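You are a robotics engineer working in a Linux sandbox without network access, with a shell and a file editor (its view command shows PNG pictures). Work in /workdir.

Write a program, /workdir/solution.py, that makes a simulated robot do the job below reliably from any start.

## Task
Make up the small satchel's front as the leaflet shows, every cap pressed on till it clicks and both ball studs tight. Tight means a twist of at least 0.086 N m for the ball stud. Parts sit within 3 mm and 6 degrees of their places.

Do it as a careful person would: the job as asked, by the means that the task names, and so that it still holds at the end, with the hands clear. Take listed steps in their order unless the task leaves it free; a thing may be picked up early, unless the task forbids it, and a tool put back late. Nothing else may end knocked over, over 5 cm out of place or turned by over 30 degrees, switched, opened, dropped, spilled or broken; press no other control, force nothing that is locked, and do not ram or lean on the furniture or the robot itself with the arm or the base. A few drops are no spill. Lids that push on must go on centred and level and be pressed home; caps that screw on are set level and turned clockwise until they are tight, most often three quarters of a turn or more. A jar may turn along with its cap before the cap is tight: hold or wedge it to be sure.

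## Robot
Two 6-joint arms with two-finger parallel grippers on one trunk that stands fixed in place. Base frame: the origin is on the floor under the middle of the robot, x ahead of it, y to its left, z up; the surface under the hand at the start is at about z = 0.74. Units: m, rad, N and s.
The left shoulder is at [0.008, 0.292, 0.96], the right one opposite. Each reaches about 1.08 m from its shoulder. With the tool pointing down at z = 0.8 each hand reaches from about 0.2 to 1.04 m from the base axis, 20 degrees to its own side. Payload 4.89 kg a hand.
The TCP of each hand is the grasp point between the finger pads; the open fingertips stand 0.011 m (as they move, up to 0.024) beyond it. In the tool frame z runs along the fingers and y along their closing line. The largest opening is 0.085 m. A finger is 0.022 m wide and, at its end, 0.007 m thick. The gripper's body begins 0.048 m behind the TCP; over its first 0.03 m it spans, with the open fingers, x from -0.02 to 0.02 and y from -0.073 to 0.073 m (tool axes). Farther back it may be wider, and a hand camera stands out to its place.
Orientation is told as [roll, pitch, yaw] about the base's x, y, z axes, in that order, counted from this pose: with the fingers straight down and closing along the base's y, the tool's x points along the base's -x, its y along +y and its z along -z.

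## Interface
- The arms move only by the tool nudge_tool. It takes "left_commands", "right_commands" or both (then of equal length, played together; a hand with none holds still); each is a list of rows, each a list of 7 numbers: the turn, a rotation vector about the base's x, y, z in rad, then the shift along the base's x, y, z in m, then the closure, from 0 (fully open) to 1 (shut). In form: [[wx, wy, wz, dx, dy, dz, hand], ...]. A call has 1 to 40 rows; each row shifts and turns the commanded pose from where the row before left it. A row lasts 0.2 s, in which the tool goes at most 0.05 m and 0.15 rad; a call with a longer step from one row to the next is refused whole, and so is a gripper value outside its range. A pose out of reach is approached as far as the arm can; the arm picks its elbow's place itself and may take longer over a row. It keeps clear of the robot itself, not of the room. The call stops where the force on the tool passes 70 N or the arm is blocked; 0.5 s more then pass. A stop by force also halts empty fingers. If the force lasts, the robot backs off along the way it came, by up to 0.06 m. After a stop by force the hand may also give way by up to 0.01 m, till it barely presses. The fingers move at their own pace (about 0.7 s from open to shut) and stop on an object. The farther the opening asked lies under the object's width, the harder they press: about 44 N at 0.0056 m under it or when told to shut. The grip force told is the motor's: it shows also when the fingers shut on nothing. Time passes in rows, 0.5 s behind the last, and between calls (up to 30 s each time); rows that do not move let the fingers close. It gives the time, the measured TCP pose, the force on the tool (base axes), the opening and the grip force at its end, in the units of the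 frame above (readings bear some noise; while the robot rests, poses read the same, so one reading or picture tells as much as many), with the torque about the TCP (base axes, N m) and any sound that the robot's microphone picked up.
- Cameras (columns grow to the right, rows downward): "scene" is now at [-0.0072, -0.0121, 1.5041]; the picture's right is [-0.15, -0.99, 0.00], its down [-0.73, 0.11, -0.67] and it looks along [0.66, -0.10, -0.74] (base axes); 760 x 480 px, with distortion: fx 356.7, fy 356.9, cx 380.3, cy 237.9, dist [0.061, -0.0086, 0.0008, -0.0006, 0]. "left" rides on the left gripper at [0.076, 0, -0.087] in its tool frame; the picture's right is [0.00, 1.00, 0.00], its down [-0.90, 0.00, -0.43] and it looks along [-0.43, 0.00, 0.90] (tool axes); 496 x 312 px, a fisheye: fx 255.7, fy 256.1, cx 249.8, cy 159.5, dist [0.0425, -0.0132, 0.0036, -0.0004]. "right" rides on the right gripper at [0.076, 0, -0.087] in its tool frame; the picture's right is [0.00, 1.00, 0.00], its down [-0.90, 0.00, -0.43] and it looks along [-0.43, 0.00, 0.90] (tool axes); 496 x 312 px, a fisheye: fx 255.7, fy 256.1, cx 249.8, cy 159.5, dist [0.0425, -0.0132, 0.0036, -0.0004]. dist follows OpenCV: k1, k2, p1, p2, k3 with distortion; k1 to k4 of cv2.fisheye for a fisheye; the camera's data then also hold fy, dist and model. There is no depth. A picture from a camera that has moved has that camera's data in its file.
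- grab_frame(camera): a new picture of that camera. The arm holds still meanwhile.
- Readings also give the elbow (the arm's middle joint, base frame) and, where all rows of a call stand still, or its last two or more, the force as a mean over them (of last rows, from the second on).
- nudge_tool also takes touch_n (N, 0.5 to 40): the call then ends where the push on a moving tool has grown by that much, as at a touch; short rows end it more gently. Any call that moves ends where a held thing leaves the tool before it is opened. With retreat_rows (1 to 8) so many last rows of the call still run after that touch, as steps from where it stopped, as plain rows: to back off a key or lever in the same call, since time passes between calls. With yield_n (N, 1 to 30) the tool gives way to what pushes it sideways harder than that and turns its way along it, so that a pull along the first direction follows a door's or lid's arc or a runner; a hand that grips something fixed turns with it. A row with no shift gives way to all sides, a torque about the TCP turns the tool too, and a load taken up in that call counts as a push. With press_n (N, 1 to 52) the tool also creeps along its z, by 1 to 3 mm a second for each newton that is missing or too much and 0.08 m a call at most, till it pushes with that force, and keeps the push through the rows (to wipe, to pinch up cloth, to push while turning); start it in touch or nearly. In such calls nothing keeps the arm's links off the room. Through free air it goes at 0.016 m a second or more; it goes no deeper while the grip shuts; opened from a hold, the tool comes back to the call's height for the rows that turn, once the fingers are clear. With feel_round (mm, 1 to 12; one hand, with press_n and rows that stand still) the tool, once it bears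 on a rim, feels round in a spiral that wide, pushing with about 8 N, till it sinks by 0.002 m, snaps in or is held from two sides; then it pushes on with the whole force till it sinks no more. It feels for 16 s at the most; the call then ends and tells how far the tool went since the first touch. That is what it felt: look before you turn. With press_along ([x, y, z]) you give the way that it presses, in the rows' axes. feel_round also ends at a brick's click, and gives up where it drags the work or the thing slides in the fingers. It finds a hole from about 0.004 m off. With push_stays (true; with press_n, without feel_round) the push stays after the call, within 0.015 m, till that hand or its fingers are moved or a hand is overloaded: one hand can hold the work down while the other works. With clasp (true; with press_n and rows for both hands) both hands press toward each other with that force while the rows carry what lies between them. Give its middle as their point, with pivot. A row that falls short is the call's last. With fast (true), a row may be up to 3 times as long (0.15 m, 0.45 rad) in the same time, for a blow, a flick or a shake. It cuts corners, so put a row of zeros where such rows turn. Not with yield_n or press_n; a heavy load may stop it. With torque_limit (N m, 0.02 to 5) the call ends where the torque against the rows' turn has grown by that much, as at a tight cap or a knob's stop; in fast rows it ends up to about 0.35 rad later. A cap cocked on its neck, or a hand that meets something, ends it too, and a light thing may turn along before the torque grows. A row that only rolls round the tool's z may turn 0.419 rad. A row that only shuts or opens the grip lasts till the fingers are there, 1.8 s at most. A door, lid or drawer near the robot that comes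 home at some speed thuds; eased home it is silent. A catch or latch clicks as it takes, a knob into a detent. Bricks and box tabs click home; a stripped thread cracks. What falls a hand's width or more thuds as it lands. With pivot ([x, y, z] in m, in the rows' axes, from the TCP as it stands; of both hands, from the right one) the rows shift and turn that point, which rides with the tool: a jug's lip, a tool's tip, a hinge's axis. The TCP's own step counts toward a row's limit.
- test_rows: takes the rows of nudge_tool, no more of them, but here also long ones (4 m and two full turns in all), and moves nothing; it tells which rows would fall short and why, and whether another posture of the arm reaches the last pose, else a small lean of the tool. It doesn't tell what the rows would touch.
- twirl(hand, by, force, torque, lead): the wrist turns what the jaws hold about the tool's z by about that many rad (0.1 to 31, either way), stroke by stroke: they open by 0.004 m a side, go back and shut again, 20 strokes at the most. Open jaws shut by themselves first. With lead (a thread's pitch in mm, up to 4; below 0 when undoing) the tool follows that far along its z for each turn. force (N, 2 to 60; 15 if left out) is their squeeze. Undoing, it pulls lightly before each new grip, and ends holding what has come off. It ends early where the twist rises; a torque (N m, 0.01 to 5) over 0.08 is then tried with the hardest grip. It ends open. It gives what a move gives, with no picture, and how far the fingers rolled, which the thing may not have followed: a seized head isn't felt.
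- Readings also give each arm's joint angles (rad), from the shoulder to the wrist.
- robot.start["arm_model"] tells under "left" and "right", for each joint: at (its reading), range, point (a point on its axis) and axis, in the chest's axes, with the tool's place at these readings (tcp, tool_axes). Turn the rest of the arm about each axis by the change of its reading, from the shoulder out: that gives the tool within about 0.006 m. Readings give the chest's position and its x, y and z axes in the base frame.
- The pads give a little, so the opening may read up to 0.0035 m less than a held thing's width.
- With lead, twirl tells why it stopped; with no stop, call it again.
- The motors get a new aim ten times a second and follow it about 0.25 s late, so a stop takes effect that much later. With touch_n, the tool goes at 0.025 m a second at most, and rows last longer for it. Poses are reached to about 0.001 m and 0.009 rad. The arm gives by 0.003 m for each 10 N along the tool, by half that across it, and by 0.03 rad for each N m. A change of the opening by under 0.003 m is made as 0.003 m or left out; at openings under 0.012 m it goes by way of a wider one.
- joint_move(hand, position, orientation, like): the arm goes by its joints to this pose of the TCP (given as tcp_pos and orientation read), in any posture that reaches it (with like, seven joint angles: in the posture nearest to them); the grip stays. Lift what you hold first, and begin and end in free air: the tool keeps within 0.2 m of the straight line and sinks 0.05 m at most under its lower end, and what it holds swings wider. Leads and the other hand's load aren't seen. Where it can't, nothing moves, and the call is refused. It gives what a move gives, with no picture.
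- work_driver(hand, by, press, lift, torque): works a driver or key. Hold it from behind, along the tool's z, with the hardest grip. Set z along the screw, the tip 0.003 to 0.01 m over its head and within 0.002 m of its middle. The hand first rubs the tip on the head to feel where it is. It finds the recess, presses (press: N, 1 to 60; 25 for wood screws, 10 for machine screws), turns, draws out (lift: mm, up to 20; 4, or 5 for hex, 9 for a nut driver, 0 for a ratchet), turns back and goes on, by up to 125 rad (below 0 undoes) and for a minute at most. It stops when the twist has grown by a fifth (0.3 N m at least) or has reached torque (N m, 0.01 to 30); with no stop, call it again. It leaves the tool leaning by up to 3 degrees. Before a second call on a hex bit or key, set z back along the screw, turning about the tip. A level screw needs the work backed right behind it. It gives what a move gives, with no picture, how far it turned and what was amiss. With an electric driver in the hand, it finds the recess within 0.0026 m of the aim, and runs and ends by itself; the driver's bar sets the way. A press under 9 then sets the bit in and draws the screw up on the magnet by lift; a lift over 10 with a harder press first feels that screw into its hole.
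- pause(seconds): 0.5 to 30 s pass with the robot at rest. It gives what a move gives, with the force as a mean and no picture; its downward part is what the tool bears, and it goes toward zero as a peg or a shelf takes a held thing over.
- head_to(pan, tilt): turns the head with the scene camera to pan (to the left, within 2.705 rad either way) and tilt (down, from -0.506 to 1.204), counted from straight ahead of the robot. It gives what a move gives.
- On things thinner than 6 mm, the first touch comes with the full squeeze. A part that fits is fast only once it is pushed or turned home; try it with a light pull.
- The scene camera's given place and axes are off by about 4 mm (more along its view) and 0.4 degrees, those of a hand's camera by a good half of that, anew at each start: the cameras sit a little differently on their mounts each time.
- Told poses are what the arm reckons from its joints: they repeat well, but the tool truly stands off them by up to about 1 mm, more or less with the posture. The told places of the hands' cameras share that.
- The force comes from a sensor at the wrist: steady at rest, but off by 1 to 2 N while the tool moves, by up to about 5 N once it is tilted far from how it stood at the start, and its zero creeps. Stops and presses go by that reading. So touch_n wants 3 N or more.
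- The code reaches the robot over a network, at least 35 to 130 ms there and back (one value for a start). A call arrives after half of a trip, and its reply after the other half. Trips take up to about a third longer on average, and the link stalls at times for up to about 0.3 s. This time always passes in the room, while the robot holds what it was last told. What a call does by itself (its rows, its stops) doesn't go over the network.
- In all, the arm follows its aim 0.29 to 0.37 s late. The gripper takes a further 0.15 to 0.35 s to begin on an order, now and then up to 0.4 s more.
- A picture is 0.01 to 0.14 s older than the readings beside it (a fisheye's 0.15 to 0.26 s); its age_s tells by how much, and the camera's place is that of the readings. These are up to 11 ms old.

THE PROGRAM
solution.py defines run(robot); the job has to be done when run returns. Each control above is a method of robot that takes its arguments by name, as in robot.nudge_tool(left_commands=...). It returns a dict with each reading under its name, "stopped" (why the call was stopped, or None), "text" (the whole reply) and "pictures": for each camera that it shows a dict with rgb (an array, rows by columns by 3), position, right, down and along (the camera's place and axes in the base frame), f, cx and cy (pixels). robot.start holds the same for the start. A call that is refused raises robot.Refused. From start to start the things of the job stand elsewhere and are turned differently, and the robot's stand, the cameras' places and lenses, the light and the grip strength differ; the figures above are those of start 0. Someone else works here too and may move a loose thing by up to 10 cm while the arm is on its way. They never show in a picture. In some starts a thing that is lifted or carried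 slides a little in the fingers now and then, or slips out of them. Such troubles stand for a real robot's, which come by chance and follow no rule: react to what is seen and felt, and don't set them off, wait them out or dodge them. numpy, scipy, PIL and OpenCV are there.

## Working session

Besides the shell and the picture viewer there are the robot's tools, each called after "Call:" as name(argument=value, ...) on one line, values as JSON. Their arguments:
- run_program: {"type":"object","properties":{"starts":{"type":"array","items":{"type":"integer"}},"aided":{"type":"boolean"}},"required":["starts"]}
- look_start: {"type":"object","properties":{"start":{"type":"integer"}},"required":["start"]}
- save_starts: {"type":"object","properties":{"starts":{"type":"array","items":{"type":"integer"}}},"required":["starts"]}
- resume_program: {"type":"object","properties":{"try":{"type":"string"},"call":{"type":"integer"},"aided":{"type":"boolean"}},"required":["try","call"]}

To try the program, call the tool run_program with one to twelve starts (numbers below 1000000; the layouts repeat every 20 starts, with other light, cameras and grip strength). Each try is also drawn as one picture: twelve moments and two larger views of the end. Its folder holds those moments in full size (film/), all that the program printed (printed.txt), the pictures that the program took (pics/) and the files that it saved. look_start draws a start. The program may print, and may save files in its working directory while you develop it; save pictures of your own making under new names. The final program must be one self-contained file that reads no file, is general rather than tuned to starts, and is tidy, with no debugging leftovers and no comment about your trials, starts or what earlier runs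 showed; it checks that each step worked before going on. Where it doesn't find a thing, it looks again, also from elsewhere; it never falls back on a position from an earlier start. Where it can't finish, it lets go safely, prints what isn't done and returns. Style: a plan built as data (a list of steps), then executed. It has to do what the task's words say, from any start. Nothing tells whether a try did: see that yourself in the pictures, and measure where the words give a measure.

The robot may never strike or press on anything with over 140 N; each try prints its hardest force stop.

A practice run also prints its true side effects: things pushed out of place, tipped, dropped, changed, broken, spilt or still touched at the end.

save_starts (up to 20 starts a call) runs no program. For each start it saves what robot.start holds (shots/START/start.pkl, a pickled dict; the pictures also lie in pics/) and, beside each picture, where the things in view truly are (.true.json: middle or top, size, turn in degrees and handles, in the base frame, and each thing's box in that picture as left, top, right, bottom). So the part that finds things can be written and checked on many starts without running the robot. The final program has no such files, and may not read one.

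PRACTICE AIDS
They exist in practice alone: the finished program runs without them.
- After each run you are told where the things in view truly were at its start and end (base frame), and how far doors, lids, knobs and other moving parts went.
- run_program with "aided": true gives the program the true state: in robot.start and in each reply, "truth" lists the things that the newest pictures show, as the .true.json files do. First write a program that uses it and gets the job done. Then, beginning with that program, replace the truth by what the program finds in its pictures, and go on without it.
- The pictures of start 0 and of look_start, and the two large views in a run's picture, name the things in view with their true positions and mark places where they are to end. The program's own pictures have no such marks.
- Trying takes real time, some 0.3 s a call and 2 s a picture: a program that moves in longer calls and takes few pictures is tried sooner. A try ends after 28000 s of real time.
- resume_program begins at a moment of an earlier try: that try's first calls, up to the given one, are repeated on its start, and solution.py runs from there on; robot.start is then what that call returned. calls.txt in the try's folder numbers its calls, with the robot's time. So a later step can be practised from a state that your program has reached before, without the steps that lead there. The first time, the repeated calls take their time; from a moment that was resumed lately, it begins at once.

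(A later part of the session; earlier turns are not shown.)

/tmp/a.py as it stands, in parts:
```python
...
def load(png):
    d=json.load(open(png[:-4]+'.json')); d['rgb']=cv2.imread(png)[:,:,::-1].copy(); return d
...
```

```bash
cd /workdir; cat dev/p8_*.py
```

```text
# ---------------------------------------------------------------- the job

LAY, PRESS, SCREW = 'lay', 'press', 'screw'


@dataclass(frozen=True)
class Step:
    shape: Shape
    place: tuple  # of the part's origin in the satchel's frame, in mm
    action: str

    @property
    def seat(self):
        return frame(np.array(self.place) * MM)

    def __str__(self):
        return f'{self.action} the {self.shape.name} at {self.place[:2]} mm'


# The leaflet's steps, in its order.
PLAN = [
    Step(FLAP, (0, 42.1, 4), LAY),
    Step(POCKET, (0, -40.1, 4), LAY),
    *[Step(RIVET_CAP, (x, -44.1, 4), PRESS) for x in (-89.2, 89.2)],
    Step(BADGE, (0, 44.5, 8), LAY),
    Step(NOSE_CAP, (0, 27, 8), PRESS),
    *[Step(EYE_CAP, (x, 50, 8), PRESS) for x in (-15, 15)],
    *[Step(STRAP, (x, -2, 8), LAY) for x in (-54.1, 54.1)],
    *[Step(TAB, (x, 48.1, 8), LAY) for x in (-89.2, 89.2)],
    *[Step(RIVET_CAP, (x, 48.1, 8), PRESS) for x in (-89.2, -54.1, 54.1, 89.2)],
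    *[Step(CONCHO, (x, -44.1, 8), LAY) for x in (-54.1, 54.1)],
    *[Step(STUD, (x, -44.1, 12), SCREW) for x in (-54.1, 54.1)],
]
PART_COUNTS = Counter(step.shape for step in PLAN)
TIGHTENING_TORQUE, TIGHT_ENOUGH = 0.16, 0.10
TRIES = 16


def is_tight(stopped):
    """Whether a twirl ended at the torque asked for, or with the fingers slipping at one that is enough."""
    slipping = re.search(r'at about ([0-9.]+) N m', stopped or '')
    return float(slipping[1]) >= TIGHT_ENOUGH if slipping else 'twist' in (stopped or '')


class Job:
    def __init__(self, robot):
        self.robot, self.room = robot, Room()
        self.hands = [Hand(robot, 'left'), Hand(robot, 'right')]  # the one at work comes first
        self.load = None  # the part in the hand at work, with its pose in the hand's frame
        self.plan_in_hand = None  # the move for which that part was taken
        self.lost_at = None  # where the hand was when something went wrong

    @property
    def hand(self):
        return self.hands[0]

    # ------------------------------------------------------------ getting about

    def parking(self, hand):
        return level((0.42, 0.42, 1.0) if hand.side == 'left' else (0.36, min(self.room.wall + 0.22, -0.35), 1.0))

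    def travel(self, goal):
        hand = self.hand
        load = self.load.points[::3] if self.load else np.zeros((0, 3))
        try:
            corners = way_to(Space(self.room), hand, goal, load)
            hand.move(*corners)
            if corners[-1][2, 3] > goal[2, 3] + MM:
                hand.move(goal)
        except Trouble as trouble:
            if not isinstance(trouble, Slip):
                self.room.failures.append((hand.side, goal))
            raise

    def use(self, hand):
        if hand is not self.hand:
            self.travel(self.parking(self.hand))
            self.hands.reverse()

    def go_over(self, poses, gap, without):
        """Brings the handier hand just over the easiest of these poses, at this opening; gives that pose."""
        space = Space(self.room, without)
        hand, pose = min(((hand, pose) for hand in self.hands for pose in poses), key=lambda option:
                         space.rate(option[0], lifted(option[1], 2 * MM), gap) + 3 * (option[0] is not self.hand))
        self.use(hand)
        hand.ask_gap(gap)
        self.travel(lifted(pose, 0.012))
        hand.settle(lifted(pose, 0.012))
        return pose

    # ------------------------------------------------------------ looking

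    def look(self):
        picture = self.hand.look()
        picture.screens += [(self.room.satchel, box) for box in SATCHEL_BOXES]
        return picture

    def views_of(self, point, height, count, hands):
        """Poses for looking at a point, for the one of the hands that sees it best; that hand takes over."""
        space = Space(self.room)
        options = [(*viewpoints(space, hand, point, height, count), hand) for hand in hands]
        poses, _, hand = min(options, key=lambda option: option[1] + 0.5 * (option[2] is not self.hand)
                             + 2 * norm(point - option[2].base))
        if poses:
            self.use(hand)
        return poses[::-1] if yaw_of(self.hand.pose) > 0 else poses

    def pictures_of(self, point, height, count):
        pictures = []
        for pose in self.views_of(point, height, count, [self.hand] if self.load else self.hands):
            if not self.load:
                self.hand.ask_gap(FULL_GAP)
            self.travel(pose)
            pictures.append(self.look())
        return pictures

    def overview(self):
        """A view from the head that shows the satchel, and the satchel's rough pose."""
        for pan in (None, 0.0, 0.4, -0.4):
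            if pan is not None:
                self.robot.head_to(pan=pan, tilt=0.85)
            data = self.robot.grab_frame(camera='scene')['pictures']['scene']
            view = TopView([Picture(data, white_balance([data['rgb']]))], (0.7, 0), (0.42, 0.72), 3 * MM)
            satchel = find_satchel(view)
            if satchel is not None:
                return view, satchel
        raise GiveUp('the satchel is not to be seen')

    def calibrate(self, hand):
        snapshots = []
        for pose in self.views_of(self.room.satchel[:3, 3], 0.10, 3, [hand]):
            self.travel(pose)
            snapshots.append(hand.snapshot())
        satchel = None
        if snapshots:
            hand.gains = white_balance([data['rgb'] for data in snapshots])
            pictures = [hand.develop(data) for data in snapshots]
            satchel = find_satchel(TopView(pictures, self.room.satchel[:3, 3], 0.22))
        if satchel is None:
            raise Trouble(f'the {hand.side} camera does not show the satchel')
        self.room.satchel = hand.calibrate(pictures, satchel)

    def survey(self):
        """Finds the satchel, the fixtures around it and the parts on the boards; sets up both hands' cameras."""
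        room = self.room
        room.wall = find_wall(Picture(self.robot.start['pictures']['scene']))
        for hand in self.hands:
            hand.move(lifted(hand.pose, max(0, 0.95 - hand.pose[2, 3])), self.parking(hand))
        overview, satchel = self.overview()
        room.leaflet, room.boards, room.loose = find_leaflet(overview.pictures[0], satchel[:3, 3]), [], []
        room.overview, room.satchel = overview, satchel
        for hand in list(self.hands):
            self.calibrate(hand)
            board = find_board(overview, room.satchel, hand.outward)
            centre = room.satchel[:3, 3] + (0, 0.29 * hand.outward, BOARD - FACE) if board is None else board.mean(0)
            view = TopView(self.pictures_of(centre, 0.17, 3), centre, 0.23)
            if view.pictures:
                room.boards += [board for board in [find_board(view, room.satchel, hand.outward)] if board is not None]
                room.leaflet = fit(LEAFLET, room.leaflet, view.pictures, [8, 8, 0, 0, 0, 15], FAR).pose
                room.note(room.laid_out(view))
        room.note_stands()
        room.satchel_home = room.satchel[:3, 3]
        return True

    def check_satchel(self, pictures):
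        """Renews the satchel's pose from pictures; tells whether it is where it was."""
        result = fit(SATCHEL, self.room.satchel, pictures, [2, 2, 0.3, 0, 0, 10])
        if result.share > 0.3:
            self.room.satchel = lifted(result.pose, FACE - result.pose[2, 3])
        return result.share > 0.3

    def refind_satchel(self):
        self.travel(self.parking(self.hand))
        rough = self.overview()[1]
        if abs(wrap(yaw_of(rough) - yaw_of(self.room.satchel))) > np.pi / 2:
            rough = rough @ level((0, 0, 0), np.pi)
        self.room.satchel = rough
        pictures = self.pictures_of(rough[:3, 3], 0.13, 2)
        if pictures:
            self.room.satchel = fit(SATCHEL, rough, pictures, [8, 8, 0, 0, 0, 40], (14, 11, *FAR)).pose

    def inspect(self, thing):
        """Looks closely where a part is taken to lie, and notes what is seen there in its stead."""
        reach, room = thing.shape.reach, self.room
        pictures = self.pictures_of(thing.middle, 0.07 + reach / 2, 3)
        if pictures:
            room.forget(thing)
            found = room.strays(TopView(pictures, thing.middle, 0.065 + reach), SURE)
            for seen in found:
                seen.inspected = True
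            room.note(found)

    def search(self, shape, start):
        """Looks over the table, ever farther from a place, till one more part of this shape is found."""
        room, count = self.room, len(self.room.loose_of(shape))
        places = lattice((0.42, room.wall + 0.14, BOARD), (0.86, 0.45, BOARD), 0.22)
        for place in [np.r_[start[:2], BOARD], *sorted(places, key=lambda place: norm(place - start))]:
            pictures = self.pictures_of(place, 0.17, 3)
            for thing in room.strays(TopView(pictures, place, 0.23), FAINT)[:3] if pictures else ():
                self.inspect(thing)
                if len(room.loose_of(shape)) > count:
                    return

    def locate(self, shape):
        """Makes sure that a part of this shape is at hand; one that was just lost is sought first."""
        room = self.room
        for thing in room.loose_of(shape):
            if shape is STUD and not thing.inspected:
                self.inspect(thing)
        if shape in room.missing and self.lost_at is not None:
            self.search(shape, self.lost_at)
        self.lost_at = None
        if not room.loose_of(shape):
            self.search(shape, room.satchel[:3, 3])
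        if not room.loose_of(shape):
            raise GiveUp(f'no {shape.name} is to be found')

    # ------------------------------------------------------------ handling a part

    def pick(self, move):
        hand, thing, grasp, shape = move.hand, move.thing, move.grasp, move.thing.shape
        self.use(hand)
        hand.ask_gap(grasp.width + grasp.opening)
        self.travel(lifted(thing.pose @ grasp.pose, 0.025))
        self.room.forget(thing)
        seen = judged(shape, thing.pose, [self.look()], [3, 3, 0.5, 0, 0, 0 if is_round(shape, thing.pose) else 40], FAR)
        if seen.score < FAIR:
            self.room.failures.append((hand.side, hand.pose))
            raise Trouble(f'the {shape.name} is not where it was')
        goal = seen.pose @ grasp.pose
        hand.move(lifted(goal, 0.012))
        hand.settle(lifted(goal, 0.012), min(0.8 * MM, grasp.opening / 8))
        reached = any(hand.feel(lifted(goal, -grasp.spare), force) < grasp.spare + 1.5 * MM for force in (4, 6))
        if reached:
            hand.set_gap(max(0, grasp.width - (6 if isinstance(shape, Turned) else 4.5) * MM))
        if not (reached and hand.holds and -3.5 * MM < hand.gap - grasp.width < 1.5 * MM):
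            self.room.failures.append((hand.side, goal))
            raise Trouble(f'the fingers did not get round the {shape.name}')
        self.load, self.plan_in_hand = Thing(shape, inverse(hand.pose) @ seen.pose), move
        hand.move(lifted(hand.pose, 0.014), step=0.007)

    def check_load(self):
        """Looks how the part sits in the fingers; gives the picture, with the part as a screen."""
        hand, load = self.hand, self.load
        picture = self.look()
        spread = np.array([2, 2, 0.4, 10, 10, 20] if isinstance(load.shape, Plate) else [2, 2, 0.3, 0, 0, 0])
        seen = judged(load.shape, hand.pose @ load.pose, [picture], spread)
        slid = judged(load.shape, hand.pose @ load.pose, [picture], 3 * spread, (14, 11, *FAR))
        seen = slid if slid.score > seen.score + 0.08 else seen
        if not hand.holds or seen.score < FAINT:
            raise Trouble(f'the {load.shape.name} is not in the fingers as it was')
        load.pose = inverse(hand.pose) @ seen.pose
        picture.screens.append((seen.pose, load.shape.box + [[-MM], [MM]]))
        return picture

    def let_go(self, rise=0.03):
        self.load = None
        self.hand.set_gap(self.hand.gap + RELEASE)
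        self.hand.move(lifted(self.hand.pose, rise), step=0.015)

    def set_down(self, goal):
        """Lets the part in the hand go on the table, and looks how it comes to lie."""
        hand, part, pose = self.hand, Thing(self.load.shape, goal), goal @ inverse(self.load.pose)
        self.travel(lifted(pose, 0.015))
        hand.feel(lifted(pose, -4 * MM), step=4 * MM)
        self.load, self.lost_at = None, part.middle
        hand.set_gap(FULL_GAP)
        hand.move(hand.pose @ frame(0.04 * UP))
        self.room.loose.append(part)
        self.inspect(part)

    def drag(self, drag):
        hand, thing = drag.hand, drag.thing
        self.use(hand)
        hand.ask_gap(0)
        self.travel(lifted(drag.pose, 0.02))
        self.room.failures.append((hand.side, drag.pose))
        hand.feel(lifted(drag.pose, -0.008))
        hand.play(hand.still(6) + hand.rows([shifted(hand.pose, drag.way)], 5 * MM), press_n=15)
        hand.play(hand.rows([lifted(hand.pose, 0.035)]))
        thing.pose, self.lost_at = shifted(thing.pose, drag.way), thing.middle
        if thing.shape is SATCHEL:
            self.refind_satchel()
        for part in [thing] if thing in self.room.loose else [part for part in self.room.loose if part.inspected]:
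            self.inspect(part)

    def free_hand(self):
        """Puts down or lets go of whatever a mishap has left in the fingers."""
        hand, move = self.hand, self.plan_in_hand
        if self.load and hand.holds:
            space, spot = Space(self.room), self.room.free_spots(None)[0]
            goals = releases(move.thing, move.grasp, spot, yaw_of(self.room.satchel), True)
            self.set_down(min(goals, key=lambda goal: goal[0] + space.rate(
                hand, lifted(goal[1], 2 * MM) @ move.grasp.pose, move.grasp.width))[1])
        elif self.lost_at is not None and hand.closure > 0:
            self.let_go(max(0.01, 0.84 - hand.pose[2, 3]))

    # ------------------------------------------------------------ fitting a part

    def put_on(self, step, seat):
        """Lowers the part in the hand over its posts, to its seat in the satchel's frame."""
        hand, room, misses = self.hand, self.room, 0
        hover, slack = {LAY: (0.020, 3.5 * MM), PRESS: (0.011, 4 * MM), SCREW: (0.013, 7 * MM)}[step.action]
        for _ in range(6):
            start = lifted(room.satchel @ seat, hover) @ inverse(self.load.pose)
            if norm(difference(start, hand.pose)[:2]) > 0.01:
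                self.travel(start)
            else:
                hand.move(start, step=0.01)
            if not self.check_satchel([self.check_load()]):
                self.refind_satchel()
                continue
            goal = room.satchel @ seat @ inverse(self.load.pose)
            error = difference(lifted(goal, hover), hand.pose)
            if norm(error[:2]) > 2.5 * MM or norm(error[3:]) > 0.04:
                continue
            hand.settle(lifted(goal, hover), turn=0.005 if isinstance(step.shape, Plate) else 0.012)
            if any(hand.feel(lifted(goal, -MM), force) < slack + MM for force in (4, 7)):
                self.load = None  # it is on its posts now, and mustn't be lifted after a mishap
                return
            misses += 1
            if misses == 3:
                break
        raise Trouble(f'the {step.shape.name} does not go over its posts')

    def push(self, force):
        self.hand.feel(lifted(self.hand.pose, -0.014), force, 1.2 * MM)

    def fit_part(self, step, move):
        """Takes a part to its seat, and there begins to fasten it while it is still held."""
        hand = move.hand
        self.pick(move)
        hand.heard_snap = False
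        self.put_on(step, inverse(self.room.satchel) @ move.goal)
        if step.action == PRESS and abs(move.grasp.lean) < 15:
            self.push(15)
        if step.action == SCREW:
            hand.play([[0, 0, -0.2, 0, 0, 0, hand.closure]] * 8, press_n=5)
        self.let_go()
        self.room.loose.append(Thing(step.shape, self.room.satchel @ step.seat))

    def press_home(self, part):
        """Presses a cap that sits on its post with the shut fingertips, unless it has clicked already."""
        if any(hand.heard_snap for hand in self.hands):
            return
        top = carry(part.pose, UP * (part.shape.height + finger_reach(0)))
        pose = self.go_over([level(top, yaw) for yaw in YAWS], 0, part)
        self.hand.feel(pose)
        self.push(22)
        self.hand.ask_gap(0.03)
        self.hand.move(lifted(pose, 0.025), step=0.015)
        if not self.hand.heard_snap:
            raise Trouble(f'the {part.shape.name} did not click')

    def screw_tight(self, step, part):
        """Turns a stud that sits on its post till it has twice met the tightening torque."""
        gap, met = 2 * STUD.radius + 8 * MM, 0
        home = level((self.room.satchel @ step.seat)[:3, 3] + UP * (finger_reach(gap) + 1.5 * MM), 0.5)
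        pose = lifted(self.go_over([home], gap, part), 5 * MM)
        hand = self.hand
        for _ in range(10):
            hand.move(pose)
            hand.settle(pose)
            met += is_tight(hand.note(self.robot.twirl(hand=hand.side, by=12, force=20, torque=TIGHTENING_TORQUE, lead=0.8)))
            hand.ask_gap(gap)
            if met == 2:
                break
            pose = lifted(home, max(0, hand.pose[2, 3] - home[2, 3]))
        hand.move(lifted(hand.pose, 0.03), step=0.015)
        if met < 2:
            raise Trouble('the ball stud does not get tight')

    def lies_on_seat(self, step, thing, rise):
        error = difference(thing.pose, self.room.satchel @ step.seat)
        turn = norm(error[3:]) if isinstance(step.shape, Plate) else tilt_of(thing.pose)
        return norm(error[:2]) < 3 * MM and -3 * MM < error[2] < rise and turn < 0.1

    def confirm(self, step):
        """Looks whether the part lies on its seat."""
        picture = self.look()
        self.check_satchel([picture])
        spread = [2, 2, 1, 15, 15, 40] if isinstance(step.shape, Plate) else [2, 2, 1, 0, 0, 0]
        seen = judged(step.shape, self.room.satchel @ step.seat, [picture], spread)
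        if seen.score < FAIR or not self.lies_on_seat(step, seen, 2.5 * MM):
            raise Trouble(f'the {step.shape.name} is not seen on its seat')

    # ------------------------------------------------------------ doing a step

    def choose(self, step):
        """What to do next to bring a part to the step's seat; a part that has been astray goes first."""
        room, hands, things = self.room, self.hands, self.room.loose_of(step.shape)
        for group in ([thing for thing in things if thing.inspected], [thing for thing in things if not thing.inspected]):
            choice = (cheapest(next_move(room, hands, thing, step.seat) for thing in group)
                      or cheapest(clear_neighbour(room, hands, thing) for thing in group)
                      or cheapest(drag_free(room, hands, thing) for thing in group)
                      or cheapest(drag_satchel(room, hands, thing) for thing in group))
            if choice:
                return choice
        raise GiveUp(f'no {step.shape.name} lies where a hand can take it')

    def seated(self, step):
        """The loose part that already sits on the step's posts, or None."""
        rise = (7 if step.action == SCREW else 2.5) * MM
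        return next((thing for thing in self.room.loose_of(step.shape) if self.lies_on_seat(step, thing, rise)), None)

    def attempt(self, step):
        """Brings a part one move nearer to its place; tells whether that finished the step."""
        self.free_hand()
        self.locate(step.shape)
        if not self.seated(step):
            choice = self.choose(step)
            if isinstance(choice, Drag):
                self.drag(choice)
                return False
            if not choice.final:
                self.pick(choice)
                self.set_down(choice.goal)
                return False
            self.fit_part(step, choice)
        part = self.seated(step)
        try:
            if step.action == PRESS:
                self.press_home(part)
            if step.action == SCREW:
                self.screw_tight(step, part)
            if not part.inspected:
                self.confirm(step)
        finally:
            self.room.forget(part)
        self.room.fitted.append((step.shape, step.seat))
        return True

    def persist(self, what, attempt):
        """Repeats an attempt till it tells that it is done."""
        for _ in range(TRIES):
            try:
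                if attempt():
                    return
            except (Trouble, self.robot.Refused) as trouble:
                print(f'{trouble}; trying again')
                self.lost_at = self.hand.pose[:3, 3]
        raise GiveUp(f'could not {what}')

    def do(self, step):
        for hand in self.hands:
            hand.heard_snap = False
        self.persist(step, lambda: self.attempt(step))

    def clear_hands(self):
        if self.room.satchel is not None:
            for action in (self.free_hand, lambda: self.travel(self.parking(self.hand))):
                with suppress(Trouble, GiveUp, self.robot.Refused):
                    action()


def run(robot):
    job, steps = Job(robot), list(PLAN)
    try:
        job.persist('survey the table', job.survey)
        while steps:
            job.do(steps[0])
            steps.pop(0)
    except GiveUp as reason:
        print(f'Stopped: {reason}. Not done: ' + '; '.join(map(str, steps)))
    job.clear_hands()
```

```bash
cd /workdir; cat dev/build.sh dev/ed.py dev/lib.py dev/t17.py dev/t4.py; ls dev; ls runs | tail -40; ls shots | head -50
```

```text
#!/bin/bash
# build.sh [clean | FOLDER STEP]
cd /workdir
if [ "$1" = clean ]; then cat dev/p[0-9]_*.py > solution.py; else cat dev/p[0-9]_*.py dev/debug.py > solution.py; fi
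if [ -n "$2" ]; then sed -i "s|^RESUME = None|RESUME = ('/workdir/runs/$1', $2)|" solution.py; fi
python3 -c "import ast;ast.parse(open('/workdir/solution.py').read())"
if [ -n "$INJECT" ]; then sed -i "s|^INJECT = None|INJECT = $INJECT|" solution.py; fi
def sub(f,a,b):
    import glob
    f=glob.glob('/workdir/dev/%s*.py'%f)[0]; s=open(f).read(); assert s.count(a)==1,(f,a,s.count(a)); open(f,'w').write(s.replace(a,b))
def between(f,a,b,new):
    import glob
    f=glob.glob('/workdir/dev/%s*.py'%f)[0]; s=open(f).read(); i=s.index(a); j=s.index(b,i) if b else len(s); open(f,'w').write(s[:i]+new+s[j:])
import pickle, glob, os, sys, json, time
for _f in sorted(glob.glob('/workdir/dev/p[0-9]_*.py')):
    exec(compile(open(_f).read(), _f, 'exec'))
np.set_printoptions(precision=2, suppress=True, linewidth=200)
def overlay(pic, items, scale=3, box=None):
    im = cv2.resize((np.clip(pic.rgb[:, :, ::-1],0,1) * 255).astype(np.uint8), None, fx=scale, fy=scale, interpolation=cv2.INTER_CUBIC)
    allp = []
    for shape, T in items:
        pts, n, found, off, w = match_edges(pic, shape, inverse(pic.pose) @ T, 1.5)
        for (u, v), o, ww in zip(pic.project(carry(T, pts)), off, w):
            c = (0, 255, 0) if ww > 0.4 and abs(o) < 0.7 else (255, 0, 255)
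            cv2.circle(im, (int(round((u + .5) * scale - .5)), int(round((v + .5) * scale - .5))), 0 if scale < 5 else 1, c, -1)
            allp.append((u, v))
    if box is not None:
        cu, cv_ = (np.mean(allp, 0) if len(box) == 2 else box[2:]) if (allp or len(box) > 2) else (248, 156)
        im = cv2.getRectSubPix(im, (box[0] * scale, box[1] * scale), (float(int(cu * scale)) + .5, float(int(cv_ * scale)) + .5))
    return im
def grid(ims, cols):
    h = max(i.shape[0] for i in ims); w = max(i.shape[1] for i in ims)
    ims = [cv2.copyMakeBorder(i, 0, h - i.shape[0], 0, w - i.shape[1], cv2.BORDER_CONSTANT) for i in ims]
    while len(ims) % cols: ims.append(np.zeros_like(ims[0]))
    return np.vstack([np.hstack(ims[i:i + cols]) for i in range(0, len(ims), cols)])
def shots(run):
    S=pickle.load(open(glob.glob('/workdir/runs/%s*/shots.pkl'%run)[0],'rb')); out={}
    for s in S:
        p=Picture(s['data'],s['gains']); p.pose=s['pose']; p.hand=s['hand']; p.screens=[(p.hand,b) for b in hand_boxes(s['gap'])]; p.info=s; out[s['n']]=p
    return out
def raw(p,scale=2): return cv2.resize(p.info['data']['rgb'][:,:,::-1],None,fx=scale,fy=scale,interpolation=cv2.INTER_CUBIC)
_d=open('/workdir/dev/debug.py').read()
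class _Spy: pass
_SHAPES = {s.name: s for s in (*PART_COUNTS, SATCHEL, LEAFLET)}
exec(_d[_d.index('def _pack'):_d.index('def _trace')])
def job_at(run,k):
    f=glob.glob('/workdir/runs/%s*/'%run)[0]; j=_load(f+'job%02d.pkl'%k); j.room.overview=_load(f+'overview.pkl'); return j
exec(open('/workdir/dev/lib.py').read())
def sat(data):
    v=TopView([Picture(data,white_balance([data['rgb']]))],(0.7,0),(0.42,0.72),3*MM)
    f=v.find(SATCHEL,[TABLE],lambda p,f:slice(None),2); return ' '.join(_show(t)[7:] for t in sorted(f,key=lambda t:-t.score)[:2])
def load(png):
    d=json.load(open(png[:-4]+'.json')); d['rgb']=cv2.imread(png)[:,:,::-1].copy(); return d
for n in (20,21,22,23,24,25,26,27,28,29,31,33,36,37,39):
    r=_load('dev/room%d.pkl'%n); v=r.overview; v.cache={}; s=find_satchel(v); print(n,None if s is None else np.round(difference(s,r.satchel)[[0,1,5]]*1e3),end='; ')
print()
for png in sorted(glob.glob('runs/021_start10[38]/pics/*scene.png')+glob.glob('runs/019_start4*/pics/*scene.png')):
    if int(os.path.basename(png)[:3])>12: print(png[5:],sat(load(png)))
exec(open('/workdir/dev/lib.py').read())
class R: pass
def offline(f):
    D=pickle.load(open(f+'/survey.pkl','rb')); T=D['truth']; T=T['things'] if isinstance(T,dict) else T
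    r=R(); r.start=pickle.load(open('shots/%d/start.pkl'%(int(f[-2:])%20),'rb')); job=Job(r); room=job.room
    r.grab_frame=lambda camera: dict(pictures=dict(scene=D['scene'])); room.wall=find_wall(Picture(r.start['pictures']['scene']))
    room.overview,room.satchel=job.overview(); room.leaflet=find_leaflet(room.overview.pictures[0],room.satchel[:3,3])
    print(f,'wall %.3f'%room.wall,end='')
    for h in job.hands:
        h.gap=0.085; vs=D['views'][h.side+'_satchel']; h.gains=white_balance([v['data']['rgb'] for v in vs]); P=[h.develop(v['data']) for v in vs]
        room.satchel=h.calibrate(P,find_satchel(TopView(P,room.satchel[:3,3],0.22)))
        P=[h.develop(v['data']) for v in D['views'][h.side+'_board']]
        for p in P: p.screens+=[(room.satchel,b) for b in SATCHEL_BOXES]
        view=TopView(P,P[0].hand[:3,3]+(0.01,0,0),0.23); t0=time.time(); room.boards.append(find_board(view,room.satchel,h.outward))
        room.leaflet=fit(LEAFLET,room.leaflet,P,[8,8,0,0,0,15],FAR).pose; room.note(room.laid_out(view)); print('  %s %.1fs'%(h.side,time.time()-t0),len(room.loose),end='')
    room.note_stands(); room.satchel_home=room.satchel[:3,3]; print(' missing',{k.name:v for k,v in room.missing.items()},'spot',room.free_spot(None)[:2]*1e3)
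    def rep(shapes):
      for s in shapes:
        print('    %s:'%s.name[:6],' '.join('%.2f/%.0f%s@%.0f'%(t.score,min([norm(t.middle-x['centre']) for x in T if x['name']==s.name]+[.099])*1e3,'L' if tilt_of(t.pose)>1 else '',t.floor*1e3-700) for t in room.loose_of(s)),end='')
    rep([FLAP,POCKET,BADGE,TAB,STRAP,STUD]); print(); rep([RIVET_CAP,EYE_CAP,NOSE_CAP,CONCHO])
    P=[h.develop(v['data']) for v in D['views']['right_studs']]; t0=time.time()
    for t in room.loose_of(STUD):
        room.forget(t); room.note(room.strays(TopView(P,t.middle,0.065+STUD.reach),SURE))
    rep([STUD]); print(' %.1fs'%(time.time()-t0))
    return job
if __name__=='__main__':
  for f in sys.argv[1:]:
    job=offline(f); room=job.room
    room.overview.cache={}; _dump(room,'dev/room%s.pkl'%f[-2:])
ba0.py
base.py
build.sh
cal1.py
cal2.py
cal3.py
cal4.py
crops.py
debug.py
e1.py
e2.py
e3.py
e4.py
ed.py
lg.sh
lib.py
mc.sh
mountL.pkl
mountR.pkl
mounts.pkl
p1_geometry.py
p2_shapes.py
p3_vision.py
p4_find.py
p5_hand.py
p6_room.py
p7_plan.py
p8_job.py
room20.pkl
room21.pkl
room22.pkl
room23.pkl
room24.pkl
room25.pkl
room26.pkl
room27.pkl
room28.pkl
room29.pkl
room31.pkl
room33.pkl
room36.pkl
room37.pkl
room39.pkl
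t1.py
t10.py
t11.py
t12.py
t13.py
t14.py
t15.py
t16.py
t17.py
t18.py
t2.py
t3.py
t4.py
t5.py
t6.py
t7.py
t8.py
t9.py
v10.py
v11.py
v12.py
v13.py
v14.py
v15.py
v16.py
v17.py
v7.py
v8.py
v9.py
x1.py
x2.py
x2b.py
x3.py
x4.py
x5.py
x6.py
x_common.py
015_start28
015_start29
016_start31
016_start33
016_start36
016_start37
016_start39
017_start44
018_start44
019_start40
019_start41
019_start42
019_start43
019_start44
019_start45
020_start5
021_start100
021_start101
021_start102
021_start103
021_start104
021_start105
021_start106
021_start107
021_start108
021_start109
021_start110
021_start111
022_start112
022_start113
022_start114
022_start115
022_start116
022_start117
022_start118
022_start119
022_start120
022_start121
022_start122
022_start123
0
1
10
11
12
13
14
15
16
17
18
19
2
3
4
5
6
7
8
9
```

```bash
cd /workdir; cat dev/debug.py dev/t18.py dev/lg.sh; ls runs/022_start115 runs/022_start115/pics | head -60; cat runs/022_start115/log.txt | head -40
```

```text
# ================================================================ DEV ONLY
import pickle, time, traceback, io, os
np.set_printoptions(precision=2, suppress=True, linewidth=220)
RESUME = None
INJECT = None
_log = open('log.txt', 'w'); _S = dict(calls=0, t=0.0, pics=0, depth=0, shots=[])
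def LOG(*a):
    print('[%4d %6.1f p%d]' % (_S['calls'], _S['t'], _S['pics']), ' ' * _S['depth'], *a, file=_log, flush=True)
_SHAPES = {s.name: s for s in (*PART_COUNTS, SATCHEL, LEAFLET)}
class _Spy:
    def __init__(self, robot):
        self._r = robot; self.start = robot.start; self.Refused = robot.Refused
    def __getattr__(self, name):
        f = getattr(self._r, name)
        def call(**k):
            r = f(**k); _S['calls'] += 1; _S['t'] = r.get('time', _S['t'])
            if name == 'grab_frame':
                _S['pics'] += 1
            if 'truth' in r: _S['truth'] = r['truth']
            heard = [l for l in r.get('text', '').splitlines() if l.startswith('heard')]
            st = r.get('stopped')
            if heard or (st and 'as much as was asked' not in st) or name == 'twirl':
                LOG('   >', name, heard, (st or '')[:150], {q: r[q] for q in ('fingers rolled', 'strokes') if q in r})
            _S['last'] = r if name != 'grab_frame' else _S.get('last')
            return r
        return call
def _pack(o, memo):
    if isinstance(o, Shape): return ('#shape', o.name)
    if isinstance(o, _Spy): return ('#robot',)
    if isinstance(o, (list, tuple)): return type(o)(_pack(x, memo) for x in o)
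    if type(o).__name__ in globals() and hasattr(o, '__dict__') and type(o).__module__ == Job.__module__:
        return ('#obj', type(o).__name__, {k: _pack(v, memo) for k, v in o.__dict__.items()})
    return o
def _unpack(o, robot):
    if isinstance(o, tuple) and o and isinstance(o[0], str) and o[0].startswith('#'):
        if o[0] == '#shape': return _SHAPES[o[1]]
        if o[0] == '#robot': return robot
        r = object.__new__(globals()[o[1]]); r.__dict__.update({k: _unpack(v, robot) for k, v in o[2].items()}); return r
    if isinstance(o, (list, tuple)): return type(o)(_unpack(x, robot) for x in o)
    return o
def _dump(o, name): pickle.dump(_pack(o, {}), open(name, 'wb'))
def _load(name, robot=None): return _unpack(pickle.load(open(name, 'rb')), robot)
def P6(T): return '(%.1f %.1f %.1f y%.1f t%.1f)' % (*(T[:3, 3] * 1e3), np.degrees(yaw_of(T)), np.degrees(tilt_of(T)))
def _show(x):
    if isinstance(x, np.ndarray): return P6(x) if x.shape == (4, 4) else str(x * 1e3) if x.size <= 6 else 'arr'
    if isinstance(x, Thing): return '%s%s s%.2f' % (x.shape.name, P6(x.pose), x.score)
    if isinstance(x, Move): return 'Move %s %s c%.1f hand%s -> %s %s' % (x.hand.side, _show(x.thing), x.cost, P6(x.thing.pose @ x.grasp.pose), P6(x.goal @ x.grasp.pose), 'final' if x.final else 'STAGE lean %.0f part%s' % (x.grasp.lean, P6(x.goal)))
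    if isinstance(x, Drag): return 'Drag %s %s c%.1f hand%s way %s' % (x.hand.side, _show(x.thing), x.cost, P6(x.pose), x.way * 1e3)
    if isinstance(x, Hand): return x.side
    if isinstance(x, Fit): return 'Fit%s sh%.2f' % (P6(x.pose), x.share)
    if isinstance(x, Shape): return x.name
    if isinstance(x, (float, np.floating)): return '%.4g' % x
    if isinstance(x, (Step, str, bool, int, np.bool_)) or x is None: return str(x)
    return type(x).__name__
def _trace(cls, name, after=None, before=True):
    f = getattr(cls, name, None)
    if f is None: return
    def g(self, *a, **k):
        if before: LOG(name, *map(_show, a))
        _S['depth'] += 1
        try: r = f(self, *a, **k)
        except Exception as e:
            _S['depth'] -= 1; LOG('!!', name, type(e).__name__, e); raise
        _S['depth'] -= 1
        if after: LOG('=' + name, after(self, r, *a))
        return r
    setattr(cls, name, g)
def _force(h): return 'F%s' % np.array(_S['last'].get(h.side + '_contact_force'))
for _n in ('pick', 'put_on', 'set_down', 'press_home', 'screw_tight', 'confirm', 'search', 'refind_satchel', 'inspect', 'drag'): _trace(Job, _n)
_trace(Job, 'choose', lambda s, r, *a: _show(r) + ' cpu %.0f' % time.process_time(), False)
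_trace(Job, 'calibrate', lambda s, r, h: '%s mount %s rise %.1f sat %s' % (h.side, difference(h.mount, CAMERA_MOUNT) * 1e3, h.rise * 1e3, P6(s.room.satchel)), False)
_trace(Job, 'check_load', lambda s, r: 'gap %.1f grip %.0f load %s' % (s.hand.gap * 1e3, s.hand.grip, P6(s.load.pose)), False)
_trace(Job, 'check_satchel', lambda s, r, *a: '%s %s' % (r, P6(s.room.satchel)), False)
_trace(Room, 'laid_out', lambda s, r, *a: ''.join('\n          ' + _show(t) for t in r), False)
def _truths(v):
    T = _S.get('truth') or []; T = T['things'] if isinstance(T, dict) else T
    return ''.join('\n            true %s %s' % (t['name'], np.array(t['centre']) * 1e3) for t in T if t['name'] == _S.get('shape'))
_trace(Room, 'strays', lambda s, r, v, *a: 'cpu %.0f' % time.process_time() + ''.join('\n          ' + _show(t) for t in r[:4]) + _truths(v), False)
_trace(Hand, 'feel', lambda s, r, g, *a: '%.1f xy %s %s %s' % (r * 1e3, (s.pose[:2, 3] - g[:2, 3]) * 1e3, _force(s), a), False)
_trace(Hand, 'set_gap', lambda s, r, g: 'asked %.1f gap %.1f grip %.0f %s' % (g * 1e3, s.gap * 1e3, s.grip, _force(s)), False)
_judged = judged
def judged(shape, pose, pictures, *a, **k):
    import sys
    r = _judged(shape, pose, pictures, *a, **k)
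    who = sys._getframe(1).f_code.co_name
    if who in ('pick', 'check_load', 'confirm'):
        LOG('judged in', who, _show(r), 'col %.2f' % colour_match(shape, r.pose, pictures), 'd', difference(r.pose, pose) * 1e3)
    return r
_develop = Hand.develop
def _develop2(self, data):
    p = _develop(self, data)
    _S['shots'].append(dict(n=_S['pics'], call=_S['calls'], side=self.side, data=data, gains=self.gains, pose=p.pose, hand=p.hand, gap=self.gap, truth=_S.get('truth')))
    return p
Hand.develop = _develop2
def _save(job, name):
    ov = job.room.overview; ov.cache = {}
    job.room.overview = None; _dump(job, name); job.room.overview = ov
    if not os.path.exists('overview.pkl'): _dump(ov, 'overview.pkl')
_do = Job.do
def _do2(self, step):
    k = PLAN.index(step); _S['shape'] = step.shape.name; LOG('======', k, step, 'cpu %.0f real %.0f' % (time.process_time(), time.time() - _S['t0']))
    _save(self, 'job%02d.pkl' % k); _S['drop'] = bool(INJECT) and (k in INJECT or k + 100 in INJECT); _S['flip'] = bool(INJECT) and k + 100 in INJECT
    if not INJECT: return _do(self, step)
    try: return _do(self, step)
    except GiveUp as e:
        LOG('@@@@ GAVE UP', k, e); print('gave up', k, e); self.lost_at = self.hand.pose[:3, 3]; self.free_hand(); self.lost_at = None
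        for t in self.room.loose_of(step.shape):
            if t.inspected: self.room.forget(t)
        self.room.fitted.append((step.shape, shifted(step.seat, (0, 0, -0.03))))
_travel = Job.travel
def _travel2(self, goal):
    import sys
    if not (_S.get('drop') and self.load and sys._getframe(1).f_code.co_name == 'put_on'): return _travel(self, goal)
    _S['drop'] = False; hand = self.hand
    if _S['flip']:
        space = Space(self.room); spot = self.room.free_spots(None)[0]
        pose = min((level(spot + 0.028 * UP, yaw) @ leaning(76) for yaw in YAWS), key=lambda p: space.rate(hand, p, 0.03))
        _travel(self, pose); hand.set_gap(FULL_GAP); hand.move(hand.pose @ frame(0.04 * UP)); LOG('@@@@ TIPPED', self.load.shape.name, P6(hand.pose))
        raise Slip('injected')
    rows = hand.rows(way_to(Space(self.room), hand, goal, self.load.points[::3]))
    rng = np.random.default_rng(int(abs(hand.pose[0, 3]) * 1e7)); k = int(rng.uniform(0.15, 0.95) * len(rows))
    hand.ask_gap(hand.gap + 0.008); rows = (rows[:k] + [r[:6] + [hand.closure] for r in rows[k:k + 3]])
    hand.play(rows); LOG('@@@@ DROPPED', self.load.shape.name, k, P6(hand.pose))
    raise Slip('injected')
Job.travel = _travel2
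Job.do = _do2
_choose = Job.choose
def _choose2(self, step):
    if any(t.inspected for t in self.room.loose_of(step.shape)): _save(self, 'choose%04d.pkl' % _S['calls'])
    return _choose(self, step)
Job.choose = _choose2
_run = run
def run(robot):
    spy = _Spy(robot); _S['t0'] = t0 = time.time()
    global INJECT
    try:
        if isinstance(INJECT, list):
            m = re.search(r'start(\d+)', os.getcwd()); n = int(m[1]) if m else int(abs(robot.start['left_tcp_pos'][0]) * 1e4)
            only, INJECT = INJECT[n % len(INJECT)]; LOG(os.getcwd(), n, only, INJECT)
            Job.do = lambda self, step: _do2(self, step) if PLAN.index(step) in only else None
        if RESUME:
            folder, k = RESUME
            def ready(self):
                self.__dict__.update(_load('%s/job%02d.pkl' % (folder, k), spy).__dict__); self.room.overview = _load(folder + '/overview.pkl')
                self.room.failures = list(self.room.failures); return True
            Job.survey = ready
            Job.do = lambda self, step: _do2(self, step) if PLAN.index(step) >= k else None
        _run(spy)
    except Exception:
        LOG(traceback.format_exc()); print(traceback.format_exc()[-600:])
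    finally:
        LOG('END cpu %.0f real %.0f' % (time.process_time(), time.time() - t0))
        pickle.dump(_S['shots'], open('shots.pkl', 'wb'))
exec(open('/workdir/dev/t11.py').read().split("CASES=")[0])
out=[]; ims=[]
for run in sorted(glob.glob('runs/021_start*')):
    L=pickle.load(open(run+'/shots.pkl','rb')); j=job_at(run[5:],[int(f[-6:-4]) for f in sorted(glob.glob(run+'/job*.pkl'))][0])
    for side in ('left','right'):
        P=[]
        for s in [s for s in L if s['side']==side][:3]:
            p=Picture(s['data'],s['gains']); p.pose=s['pose']; p.screens=[(s['hand'],b) for b in hand_boxes(s['gap'])]; P.append(p)
        f=TopView(P,j.room.satchel[:3,3],0.22).find(SATCHEL,[TABLE],lambda p,f:slice(None),2); out.append(best(f).score if f else 0)
    S=shots(run[5:]); seen=[]
    for f in sorted(glob.glob(run+'/choose*.pkl')):
        calls=int(f[-8:-4]); j2=case(run[5:],calls)
        for t in j2.room.loose:
            if t.inspected and t.shape is CONCHO and not any(norm(t.middle-s)<0.01 for s in seen):
                seen.append(t.middle); p=[p for k,p in sorted(S.items()) if p.info['call']<=calls][-2]; u,v=p.project(t.middle)
                im=cv2.resize(cv2.getRectSubPix((np.clip(p.rgb*0.9,0,1)[:,:,::-1]*255).astype(np.uint8),(56,56),(float(u),float(v))),(168,168),interpolation=cv2.INTER_CUBIC)
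                cv2.putText(im,'%s/%d'%(run[-3:],calls),(3,14),0,0.5,(0,255,0),1); ims.append(im)
print('hands',np.array(out)); cv2.imwrite('pics/cases.png',grid(ims,7))
#!/bin/bash
# compact log: lg.sh RUN START [from to]
grep -v -E "=feel -?[0-3]\.|judged in|> nudge_tool \[.heard: snap|put_on Slip inj|press_home [a-z]|=check_|^$|=set_gap|  +true|^          [a-z]+ [a-z]+\(.* s0\.[0-2]|^\[[^]]*\] +(pick|drag|put_on|confirm) |=strays" /workdir/runs/$1_start$2/log.txt | awk 'f||/======/{f=1;print}' | sed -e 's/\.[0-9] / /g; s/\.[0-9])/)/g; s/  */ /g; s/ cpu.*//' | cut -c1-190 | sed -n "${3:-1},${4:-200}p"
runs/022_start115:
calls.txt
film
film.png
log.txt
pics
printed.txt
shots.pkl
solution.py

runs/022_start115/pics:
000_left.json
000_left.png
000_right.json
000_right.png
000_scene.json
000_scene.png
004_scene.json
004_scene.png
008_scene.json
008_scene.png
012_scene.json
012_scene.png
016_scene.json
016_scene.png
020_scene.json
020_scene.png
024_scene.json
024_scene.png
028_scene.json
028_scene.png
032_scene.json
032_scene.png
036_scene.json
036_scene.png
040_scene.json
040_scene.png
044_scene.json
044_scene.png
048_scene.json
048_scene.png
052_scene.json
052_scene.png
056_scene.json
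056_scene.png
060_scene.json
060_scene.png
064_scene.json
064_scene.png
[   0    0.0 p0]  /workdir/runs/022_start115 115 (0, 4, 5, 6, 7) {105, 4, 6, 7}
[   3    5.6 p1]  !! calibrate Trouble the left camera does not show the satchel
[   6   15.6 p2]  !! calibrate Trouble the left camera does not show the satchel
[   9   25.6 p3]  !! calibrate Trouble the left camera does not show the satchel
[  12   35.2 p4]  !! calibrate Trouble the left camera does not show the satchel
[  15   45.6 p5]  !! calibrate Trouble the left camera does not show the satchel
[  18   54.8 p6]  !! calibrate Trouble the left camera does not show the satchel
[  21   63.6 p7]  !! calibrate Trouble the left camera does not show the satchel
[  24   73.5 p8]  !! calibrate Trouble the left camera does not show the satchel
[  27   83.1 p9]  !! calibrate Trouble the left camera does not show the satchel
[  30   91.7 p10]  !! calibrate Trouble the left camera does not show the satchel
[  33  100.5 p11]  !! calibrate Trouble the left camera does not show the satchel
[  36  109.8 p12]  !! calibrate Trouble the left camera does not show the satchel
[  39  118.9 p13]  !! calibrate Trouble the left camera does not show the satchel
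[  42  127.9 p14]  !! calibrate Trouble the left camera does not show the satchel
[  45  136.9 p15]  !! calibrate Trouble the left camera does not show the satchel
[  48  145.0 p16]  !! calibrate Trouble the left camera does not show the satchel
[  49  154.0 p16]  END cpu 116 real 555
```

Call:
save_starts(starts=[200,201,202,203,204,205,206,207,208,209,210,211,212,213,214,215,216,217,218,219])

```text
shots/200: start.pkl, pics/000_scene.true.json, pics/000_right.true.json, pics/000_left.true.json
shots/201: start.pkl, pics/000_scene.true.json, pics/000_right.true.json, pics/000_left.true.json
shots/202: start.pkl, pics/000_scene.true.json, pics/000_right.true.json, pics/000_left.true.json
shots/203: start.pkl, pics/000_scene.true.json, pics/000_right.true.json, pics/000_left.true.json
shots/204: start.pkl, pics/000_scene.true.json, pics/000_right.true.json, pics/000_left.true.json
shots/205: start.pkl, pics/000_scene.true.json, pics/000_right.true.json, pics/000_left.true.json
shots/206: start.pkl, pics/000_scene.true.json, pics/000_right.true.json, pics/000_left.true.json
shots/207: start.pkl, pics/000_scene.true.json, pics/000_right.true.json, pics/000_left.true.json
shots/208: start.pkl, pics/000_scene.true.json, pics/000_right.true.json, pics/000_left.true.json
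shots/209: start.pkl, pics/000_scene.true.json, pics/000_right.true.json, pics/000_left.true.json
shots/210: start.pkl, pics/000_scene.true.json, pics/000_right.true.json, pics/000_left.true.json
shots/211: start.pkl, pics/000_scene.true.json, pics/000_right.true.json, pics/000_left.true.json
shots/212: start.pkl, pics/000_scene.true.json, pics/000_right.true.json, pics/000_left.true.json
shots/213: start.pkl, pics/000_scene.true.json, pics/000_right.true.json, pics/000_left.true.json
shots/214: start.pkl, pics/000_scene.true.json, pics/000_right.true.json, pics/000_left.true.json
shots/215: start.pkl, pics/000_scene.true.json, pics/000_right.true.json, pics/000_left.true.json
shots/216: start.pkl, pics/000_scene.true.json, pics/000_right.true.json, pics/000_left.true.json
shots/217: start.pkl, pics/000_scene.true.json, pics/000_right.true.json, pics/000_left.true.json
shots/218: start.pkl, pics/000_scene.true.json, pics/000_right.true.json, pics/000_left.true.json
shots/219: start.pkl, pics/000_scene.true.json, pics/000_right.true.json, pics/000_left.true.json
```

```bash
cd /workdir; export OMP_NUM_THREADS=1 OPENBLAS_NUM_THREADS=1; ls shots/3 shots/3/pics; python3 -c "
import json;d=json.load(open('shots/3/pics/000_scene.true.json'));print(json.dumps(d)[:1500])"; ls runs/022_start115/pics | grep true
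```

```text
shots/3:
pics
start.pkl

shots/3/pics:
000_left.json
000_left.png
000_left.true.json
000_right.json
000_right.png
000_right.true.json
000_scene.json
000_scene.png
000_scene.true.json
{"time_s": 0.0, "things": [{"name": "small satchel", "centre": [0.681, -0.038, 0.77], "size": [0.222, 0.19, 0.06], "yaw": -88.0, "tilt": 0, "foot_top_z": [0.74, 0.8], "box": [342, 204, 416, 254]}, {"name": "pocket panel", "centre": [0.528, 0.26, 0.759], "size": [0.204, 0.054, 0.004], "yaw": -102.0, "tilt": 0, "foot_top_z": [0.757, 0.761], "box": [239, 258, 314, 282]}, {"name": "flap panel", "centre": [0.616, 0.241, 0.759], "size": [0.21, 0.056, 0.004], "yaw": -102.0, "tilt": 0, "foot_top_z": [0.757, 0.761], "box": [251, 235, 323, 256]}, {"name": "cat badge", "centre": [0.716, 0.22, 0.759], "size": [0.054, 0.049, 0.004], "yaw": -102.0, "tilt": 0, "foot_top_z": [0.757, 0.761], "box": [288, 215, 307, 228]}, {"name": "closing strap", "centre": [0.62, -0.253, 0.759], "size": [0.019, 0.123, 0.004], "yaw": -115.0, "tilt": 0, "foot_top_z": [0.757, 0.761], "box": [440, 222, 454, 251]}, {"name": "ring tab", "centre": [0.734, 0.296, 0.759], "size": [0.027, 0.052, 0.004], "yaw": -102.0, "tilt": 0, "foot_top_z": [0.757, 0.761], "box": [270, 213, 280, 225]}, {"name": "silver concho", "centre": [0.619, -0.359, 0.757], "size": [0.022, 0.022, 0.004], "yaw": -115.0, "tilt": 0, "foot_top_z": [0.755, 0.759], "box": [477, 232, 485, 238]}, {"name": "closing strap", "centre": [0.599, -0.297, 0.759], "size": [0.019, 0.123, 0.004], "yaw": -115.0, "tilt": 0, "foot_top_z": [0.757, 0.761], "box": [457, 226, 470, 255]}, {"name": "ring tab", "centre": [0.702, 0.143, 0.759], "size": [0.027, 0.052, 0.004], 
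```

Call:
save_starts(starts=[220,221,222,223,224,225,226,227,228,229,230,231,232,233,234,235,236,237,238,239])

```text
shots/220: start.pkl, pics/000_scene.true.json, pics/000_right.true.json, pics/000_left.true.json
shots/221: start.pkl, pics/000_scene.true.json, pics/000_right.true.json, pics/000_left.true.json
shots/222: start.pkl, pics/000_scene.true.json, pics/000_right.true.json, pics/000_left.true.json
shots/223: start.pkl, pics/000_scene.true.json, pics/000_right.true.json, pics/000_left.true.json
shots/224: start.pkl, pics/000_scene.true.json, pics/000_right.true.json, pics/000_left.true.json
shots/225: start.pkl, pics/000_scene.true.json, pics/000_right.true.json, pics/000_left.true.json
shots/226: start.pkl, pics/000_scene.true.json, pics/000_right.true.json, pics/000_left.true.json
shots/227: start.pkl, pics/000_scene.true.json, pics/000_right.true.json, pics/000_left.true.json
shots/228: start.pkl, pics/000_scene.true.json, pics/000_right.true.json, pics/000_left.true.json
shots/229: start.pkl, pics/000_scene.true.json, pics/000_right.true.json, pics/000_left.true.json
shots/230: start.pkl, pics/000_scene.true.json, pics/000_right.true.json, pics/000_left.true.json
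shots/231: start.pkl, pics/000_scene.true.json, pics/000_right.true.json, pics/000_left.true.json
shots/232: start.pkl, pics/000_scene.true.json, pics/000_right.true.json, pics/000_left.true.json
shots/233: start.pkl, pics/000_scene.true.json, pics/000_right.true.json, pics/000_left.true.json
shots/234: start.pkl, pics/000_scene.true.json, pics/000_right.true.json, pics/000_left.true.json
shots/235: start.pkl, pics/000_scene.true.json, pics/000_right.true.json, pics/000_left.true.json
shots/236: start.pkl, pics/000_scene.true.json, pics/000_right.true.json, pics/000_left.true.json
shots/237: start.pkl, pics/000_scene.true.json, pics/000_right.true.json, pics/000_left.true.json
shots/238: start.pkl, pics/000_scene.true.json, pics/000_right.true.json, pics/000_left.true.json
shots/239: start.pkl, pics/000_scene.true.json, pics/000_right.true.json, pics/000_left.true.json
```

Call:
save_starts(starts=[240,241,242,243,244,245,246,247,248,249,250,251,252,253,254,255,256,257,258,259])

```text
shots/240: start.pkl, pics/000_scene.true.json, pics/000_right.true.json, pics/000_left.true.json
shots/241: start.pkl, pics/000_scene.true.json, pics/000_right.true.json, pics/000_left.true.json
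shots/242: start.pkl, pics/000_scene.true.json, pics/000_right.true.json, pics/000_left.true.json
shots/243: start.pkl, pics/000_scene.true.json, pics/000_right.true.json, pics/000_left.true.json
shots/244: start.pkl, pics/000_scene.true.json, pics/000_right.true.json, pics/000_left.true.json
shots/245: start.pkl, pics/000_scene.true.json, pics/000_right.true.json, pics/000_left.true.json
shots/246: start.pkl, pics/000_scene.true.json, pics/000_right.true.json, pics/000_left.true.json
shots/247: start.pkl, pics/000_scene.true.json, pics/000_right.true.json, pics/000_left.true.json
shots/248: start.pkl, pics/000_scene.true.json, pics/000_right.true.json, pics/000_left.true.json
shots/249: start.pkl, pics/000_scene.true.json, pics/000_right.true.json, pics/000_left.true.json
shots/250: start.pkl, pics/000_scene.true.json, pics/000_right.true.json, pics/000_left.true.json
shots/251: start.pkl, pics/000_scene.true.json, pics/000_right.true.json, pics/000_left.true.json
shots/252: start.pkl, pics/000_scene.true.json, pics/000_right.true.json, pics/000_left.true.json
shots/253: start.pkl, pics/000_scene.true.json, pics/000_right.true.json, pics/000_left.true.json
shots/254: start.pkl, pics/000_scene.true.json, pics/000_right.true.json, pics/000_left.true.json
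shots/255: start.pkl, pics/000_scene.true.json, pics/000_right.true.json, pics/000_left.true.json
shots/256: start.pkl, pics/000_scene.true.json, pics/000_right.true.json, pics/000_left.true.json
shots/257: start.pkl, pics/000_scene.true.json, pics/000_right.true.json, pics/000_left.true.json
shots/258: start.pkl, pics/000_scene.true.json, pics/000_right.true.json, pics/000_left.true.json
shots/259: start.pkl, pics/000_scene.true.json, pics/000_right.true.json, pics/000_left.true.json
```

Call:
save_starts(starts=[260,261,262,263,264,265,266,267,268,269,270,271,272,273,274,275,276,277,278,115])

```text
shots/260: start.pkl, pics/000_scene.true.json, pics/000_right.true.json, pics/000_left.true.json
shots/261: start.pkl, pics/000_scene.true.json, pics/000_right.true.json, pics/000_left.true.json
shots/262: start.pkl, pics/000_scene.true.json, pics/000_right.true.json, pics/000_left.true.json
shots/263: start.pkl, pics/000_scene.true.json, pics/000_right.true.json, pics/000_left.true.json
shots/264: start.pkl, pics/000_scene.true.json, pics/000_right.true.json, pics/000_left.true.json
shots/265: start.pkl, pics/000_scene.true.json, pics/000_right.true.json, pics/000_left.true.json
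shots/266: start.pkl, pics/000_scene.true.json, pics/000_right.true.json, pics/000_left.true.json
shots/267: start.pkl, pics/000_scene.true.json, pics/000_right.true.json, pics/000_left.true.json
shots/268: start.pkl, pics/000_scene.true.json, pics/000_right.true.json, pics/000_left.true.json
shots/269: start.pkl, pics/000_scene.true.json, pics/000_right.true.json, pics/000_left.true.json
shots/270: start.pkl, pics/000_scene.true.json, pics/000_right.true.json, pics/000_left.true.json
shots/271: start.pkl, pics/000_scene.true.json, pics/000_right.true.json, pics/000_left.true.json
shots/272: start.pkl, pics/000_scene.true.json, pics/000_right.true.json, pics/000_left.true.json
shots/273: start.pkl, pics/000_scene.true.json, pics/000_right.true.json, pics/000_left.true.json
shots/274: start.pkl, pics/000_scene.true.json, pics/000_right.true.json, pics/000_left.true.json
shots/275: start.pkl, pics/000_scene.true.json, pics/000_right.true.json, pics/000_left.true.json
shots/276: start.pkl, pics/000_scene.true.json, pics/000_right.true.json, pics/000_left.true.json
shots/277: start.pkl, pics/000_scene.true.json, pics/000_right.true.json, pics/000_left.true.json
shots/278: start.pkl, pics/000_scene.true.json, pics/000_right.true.json, pics/000_left.true.json
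shots/115: start.pkl, pics/000_scene.true.json, pics/000_right.true.json, pics/000_left.true.json
```

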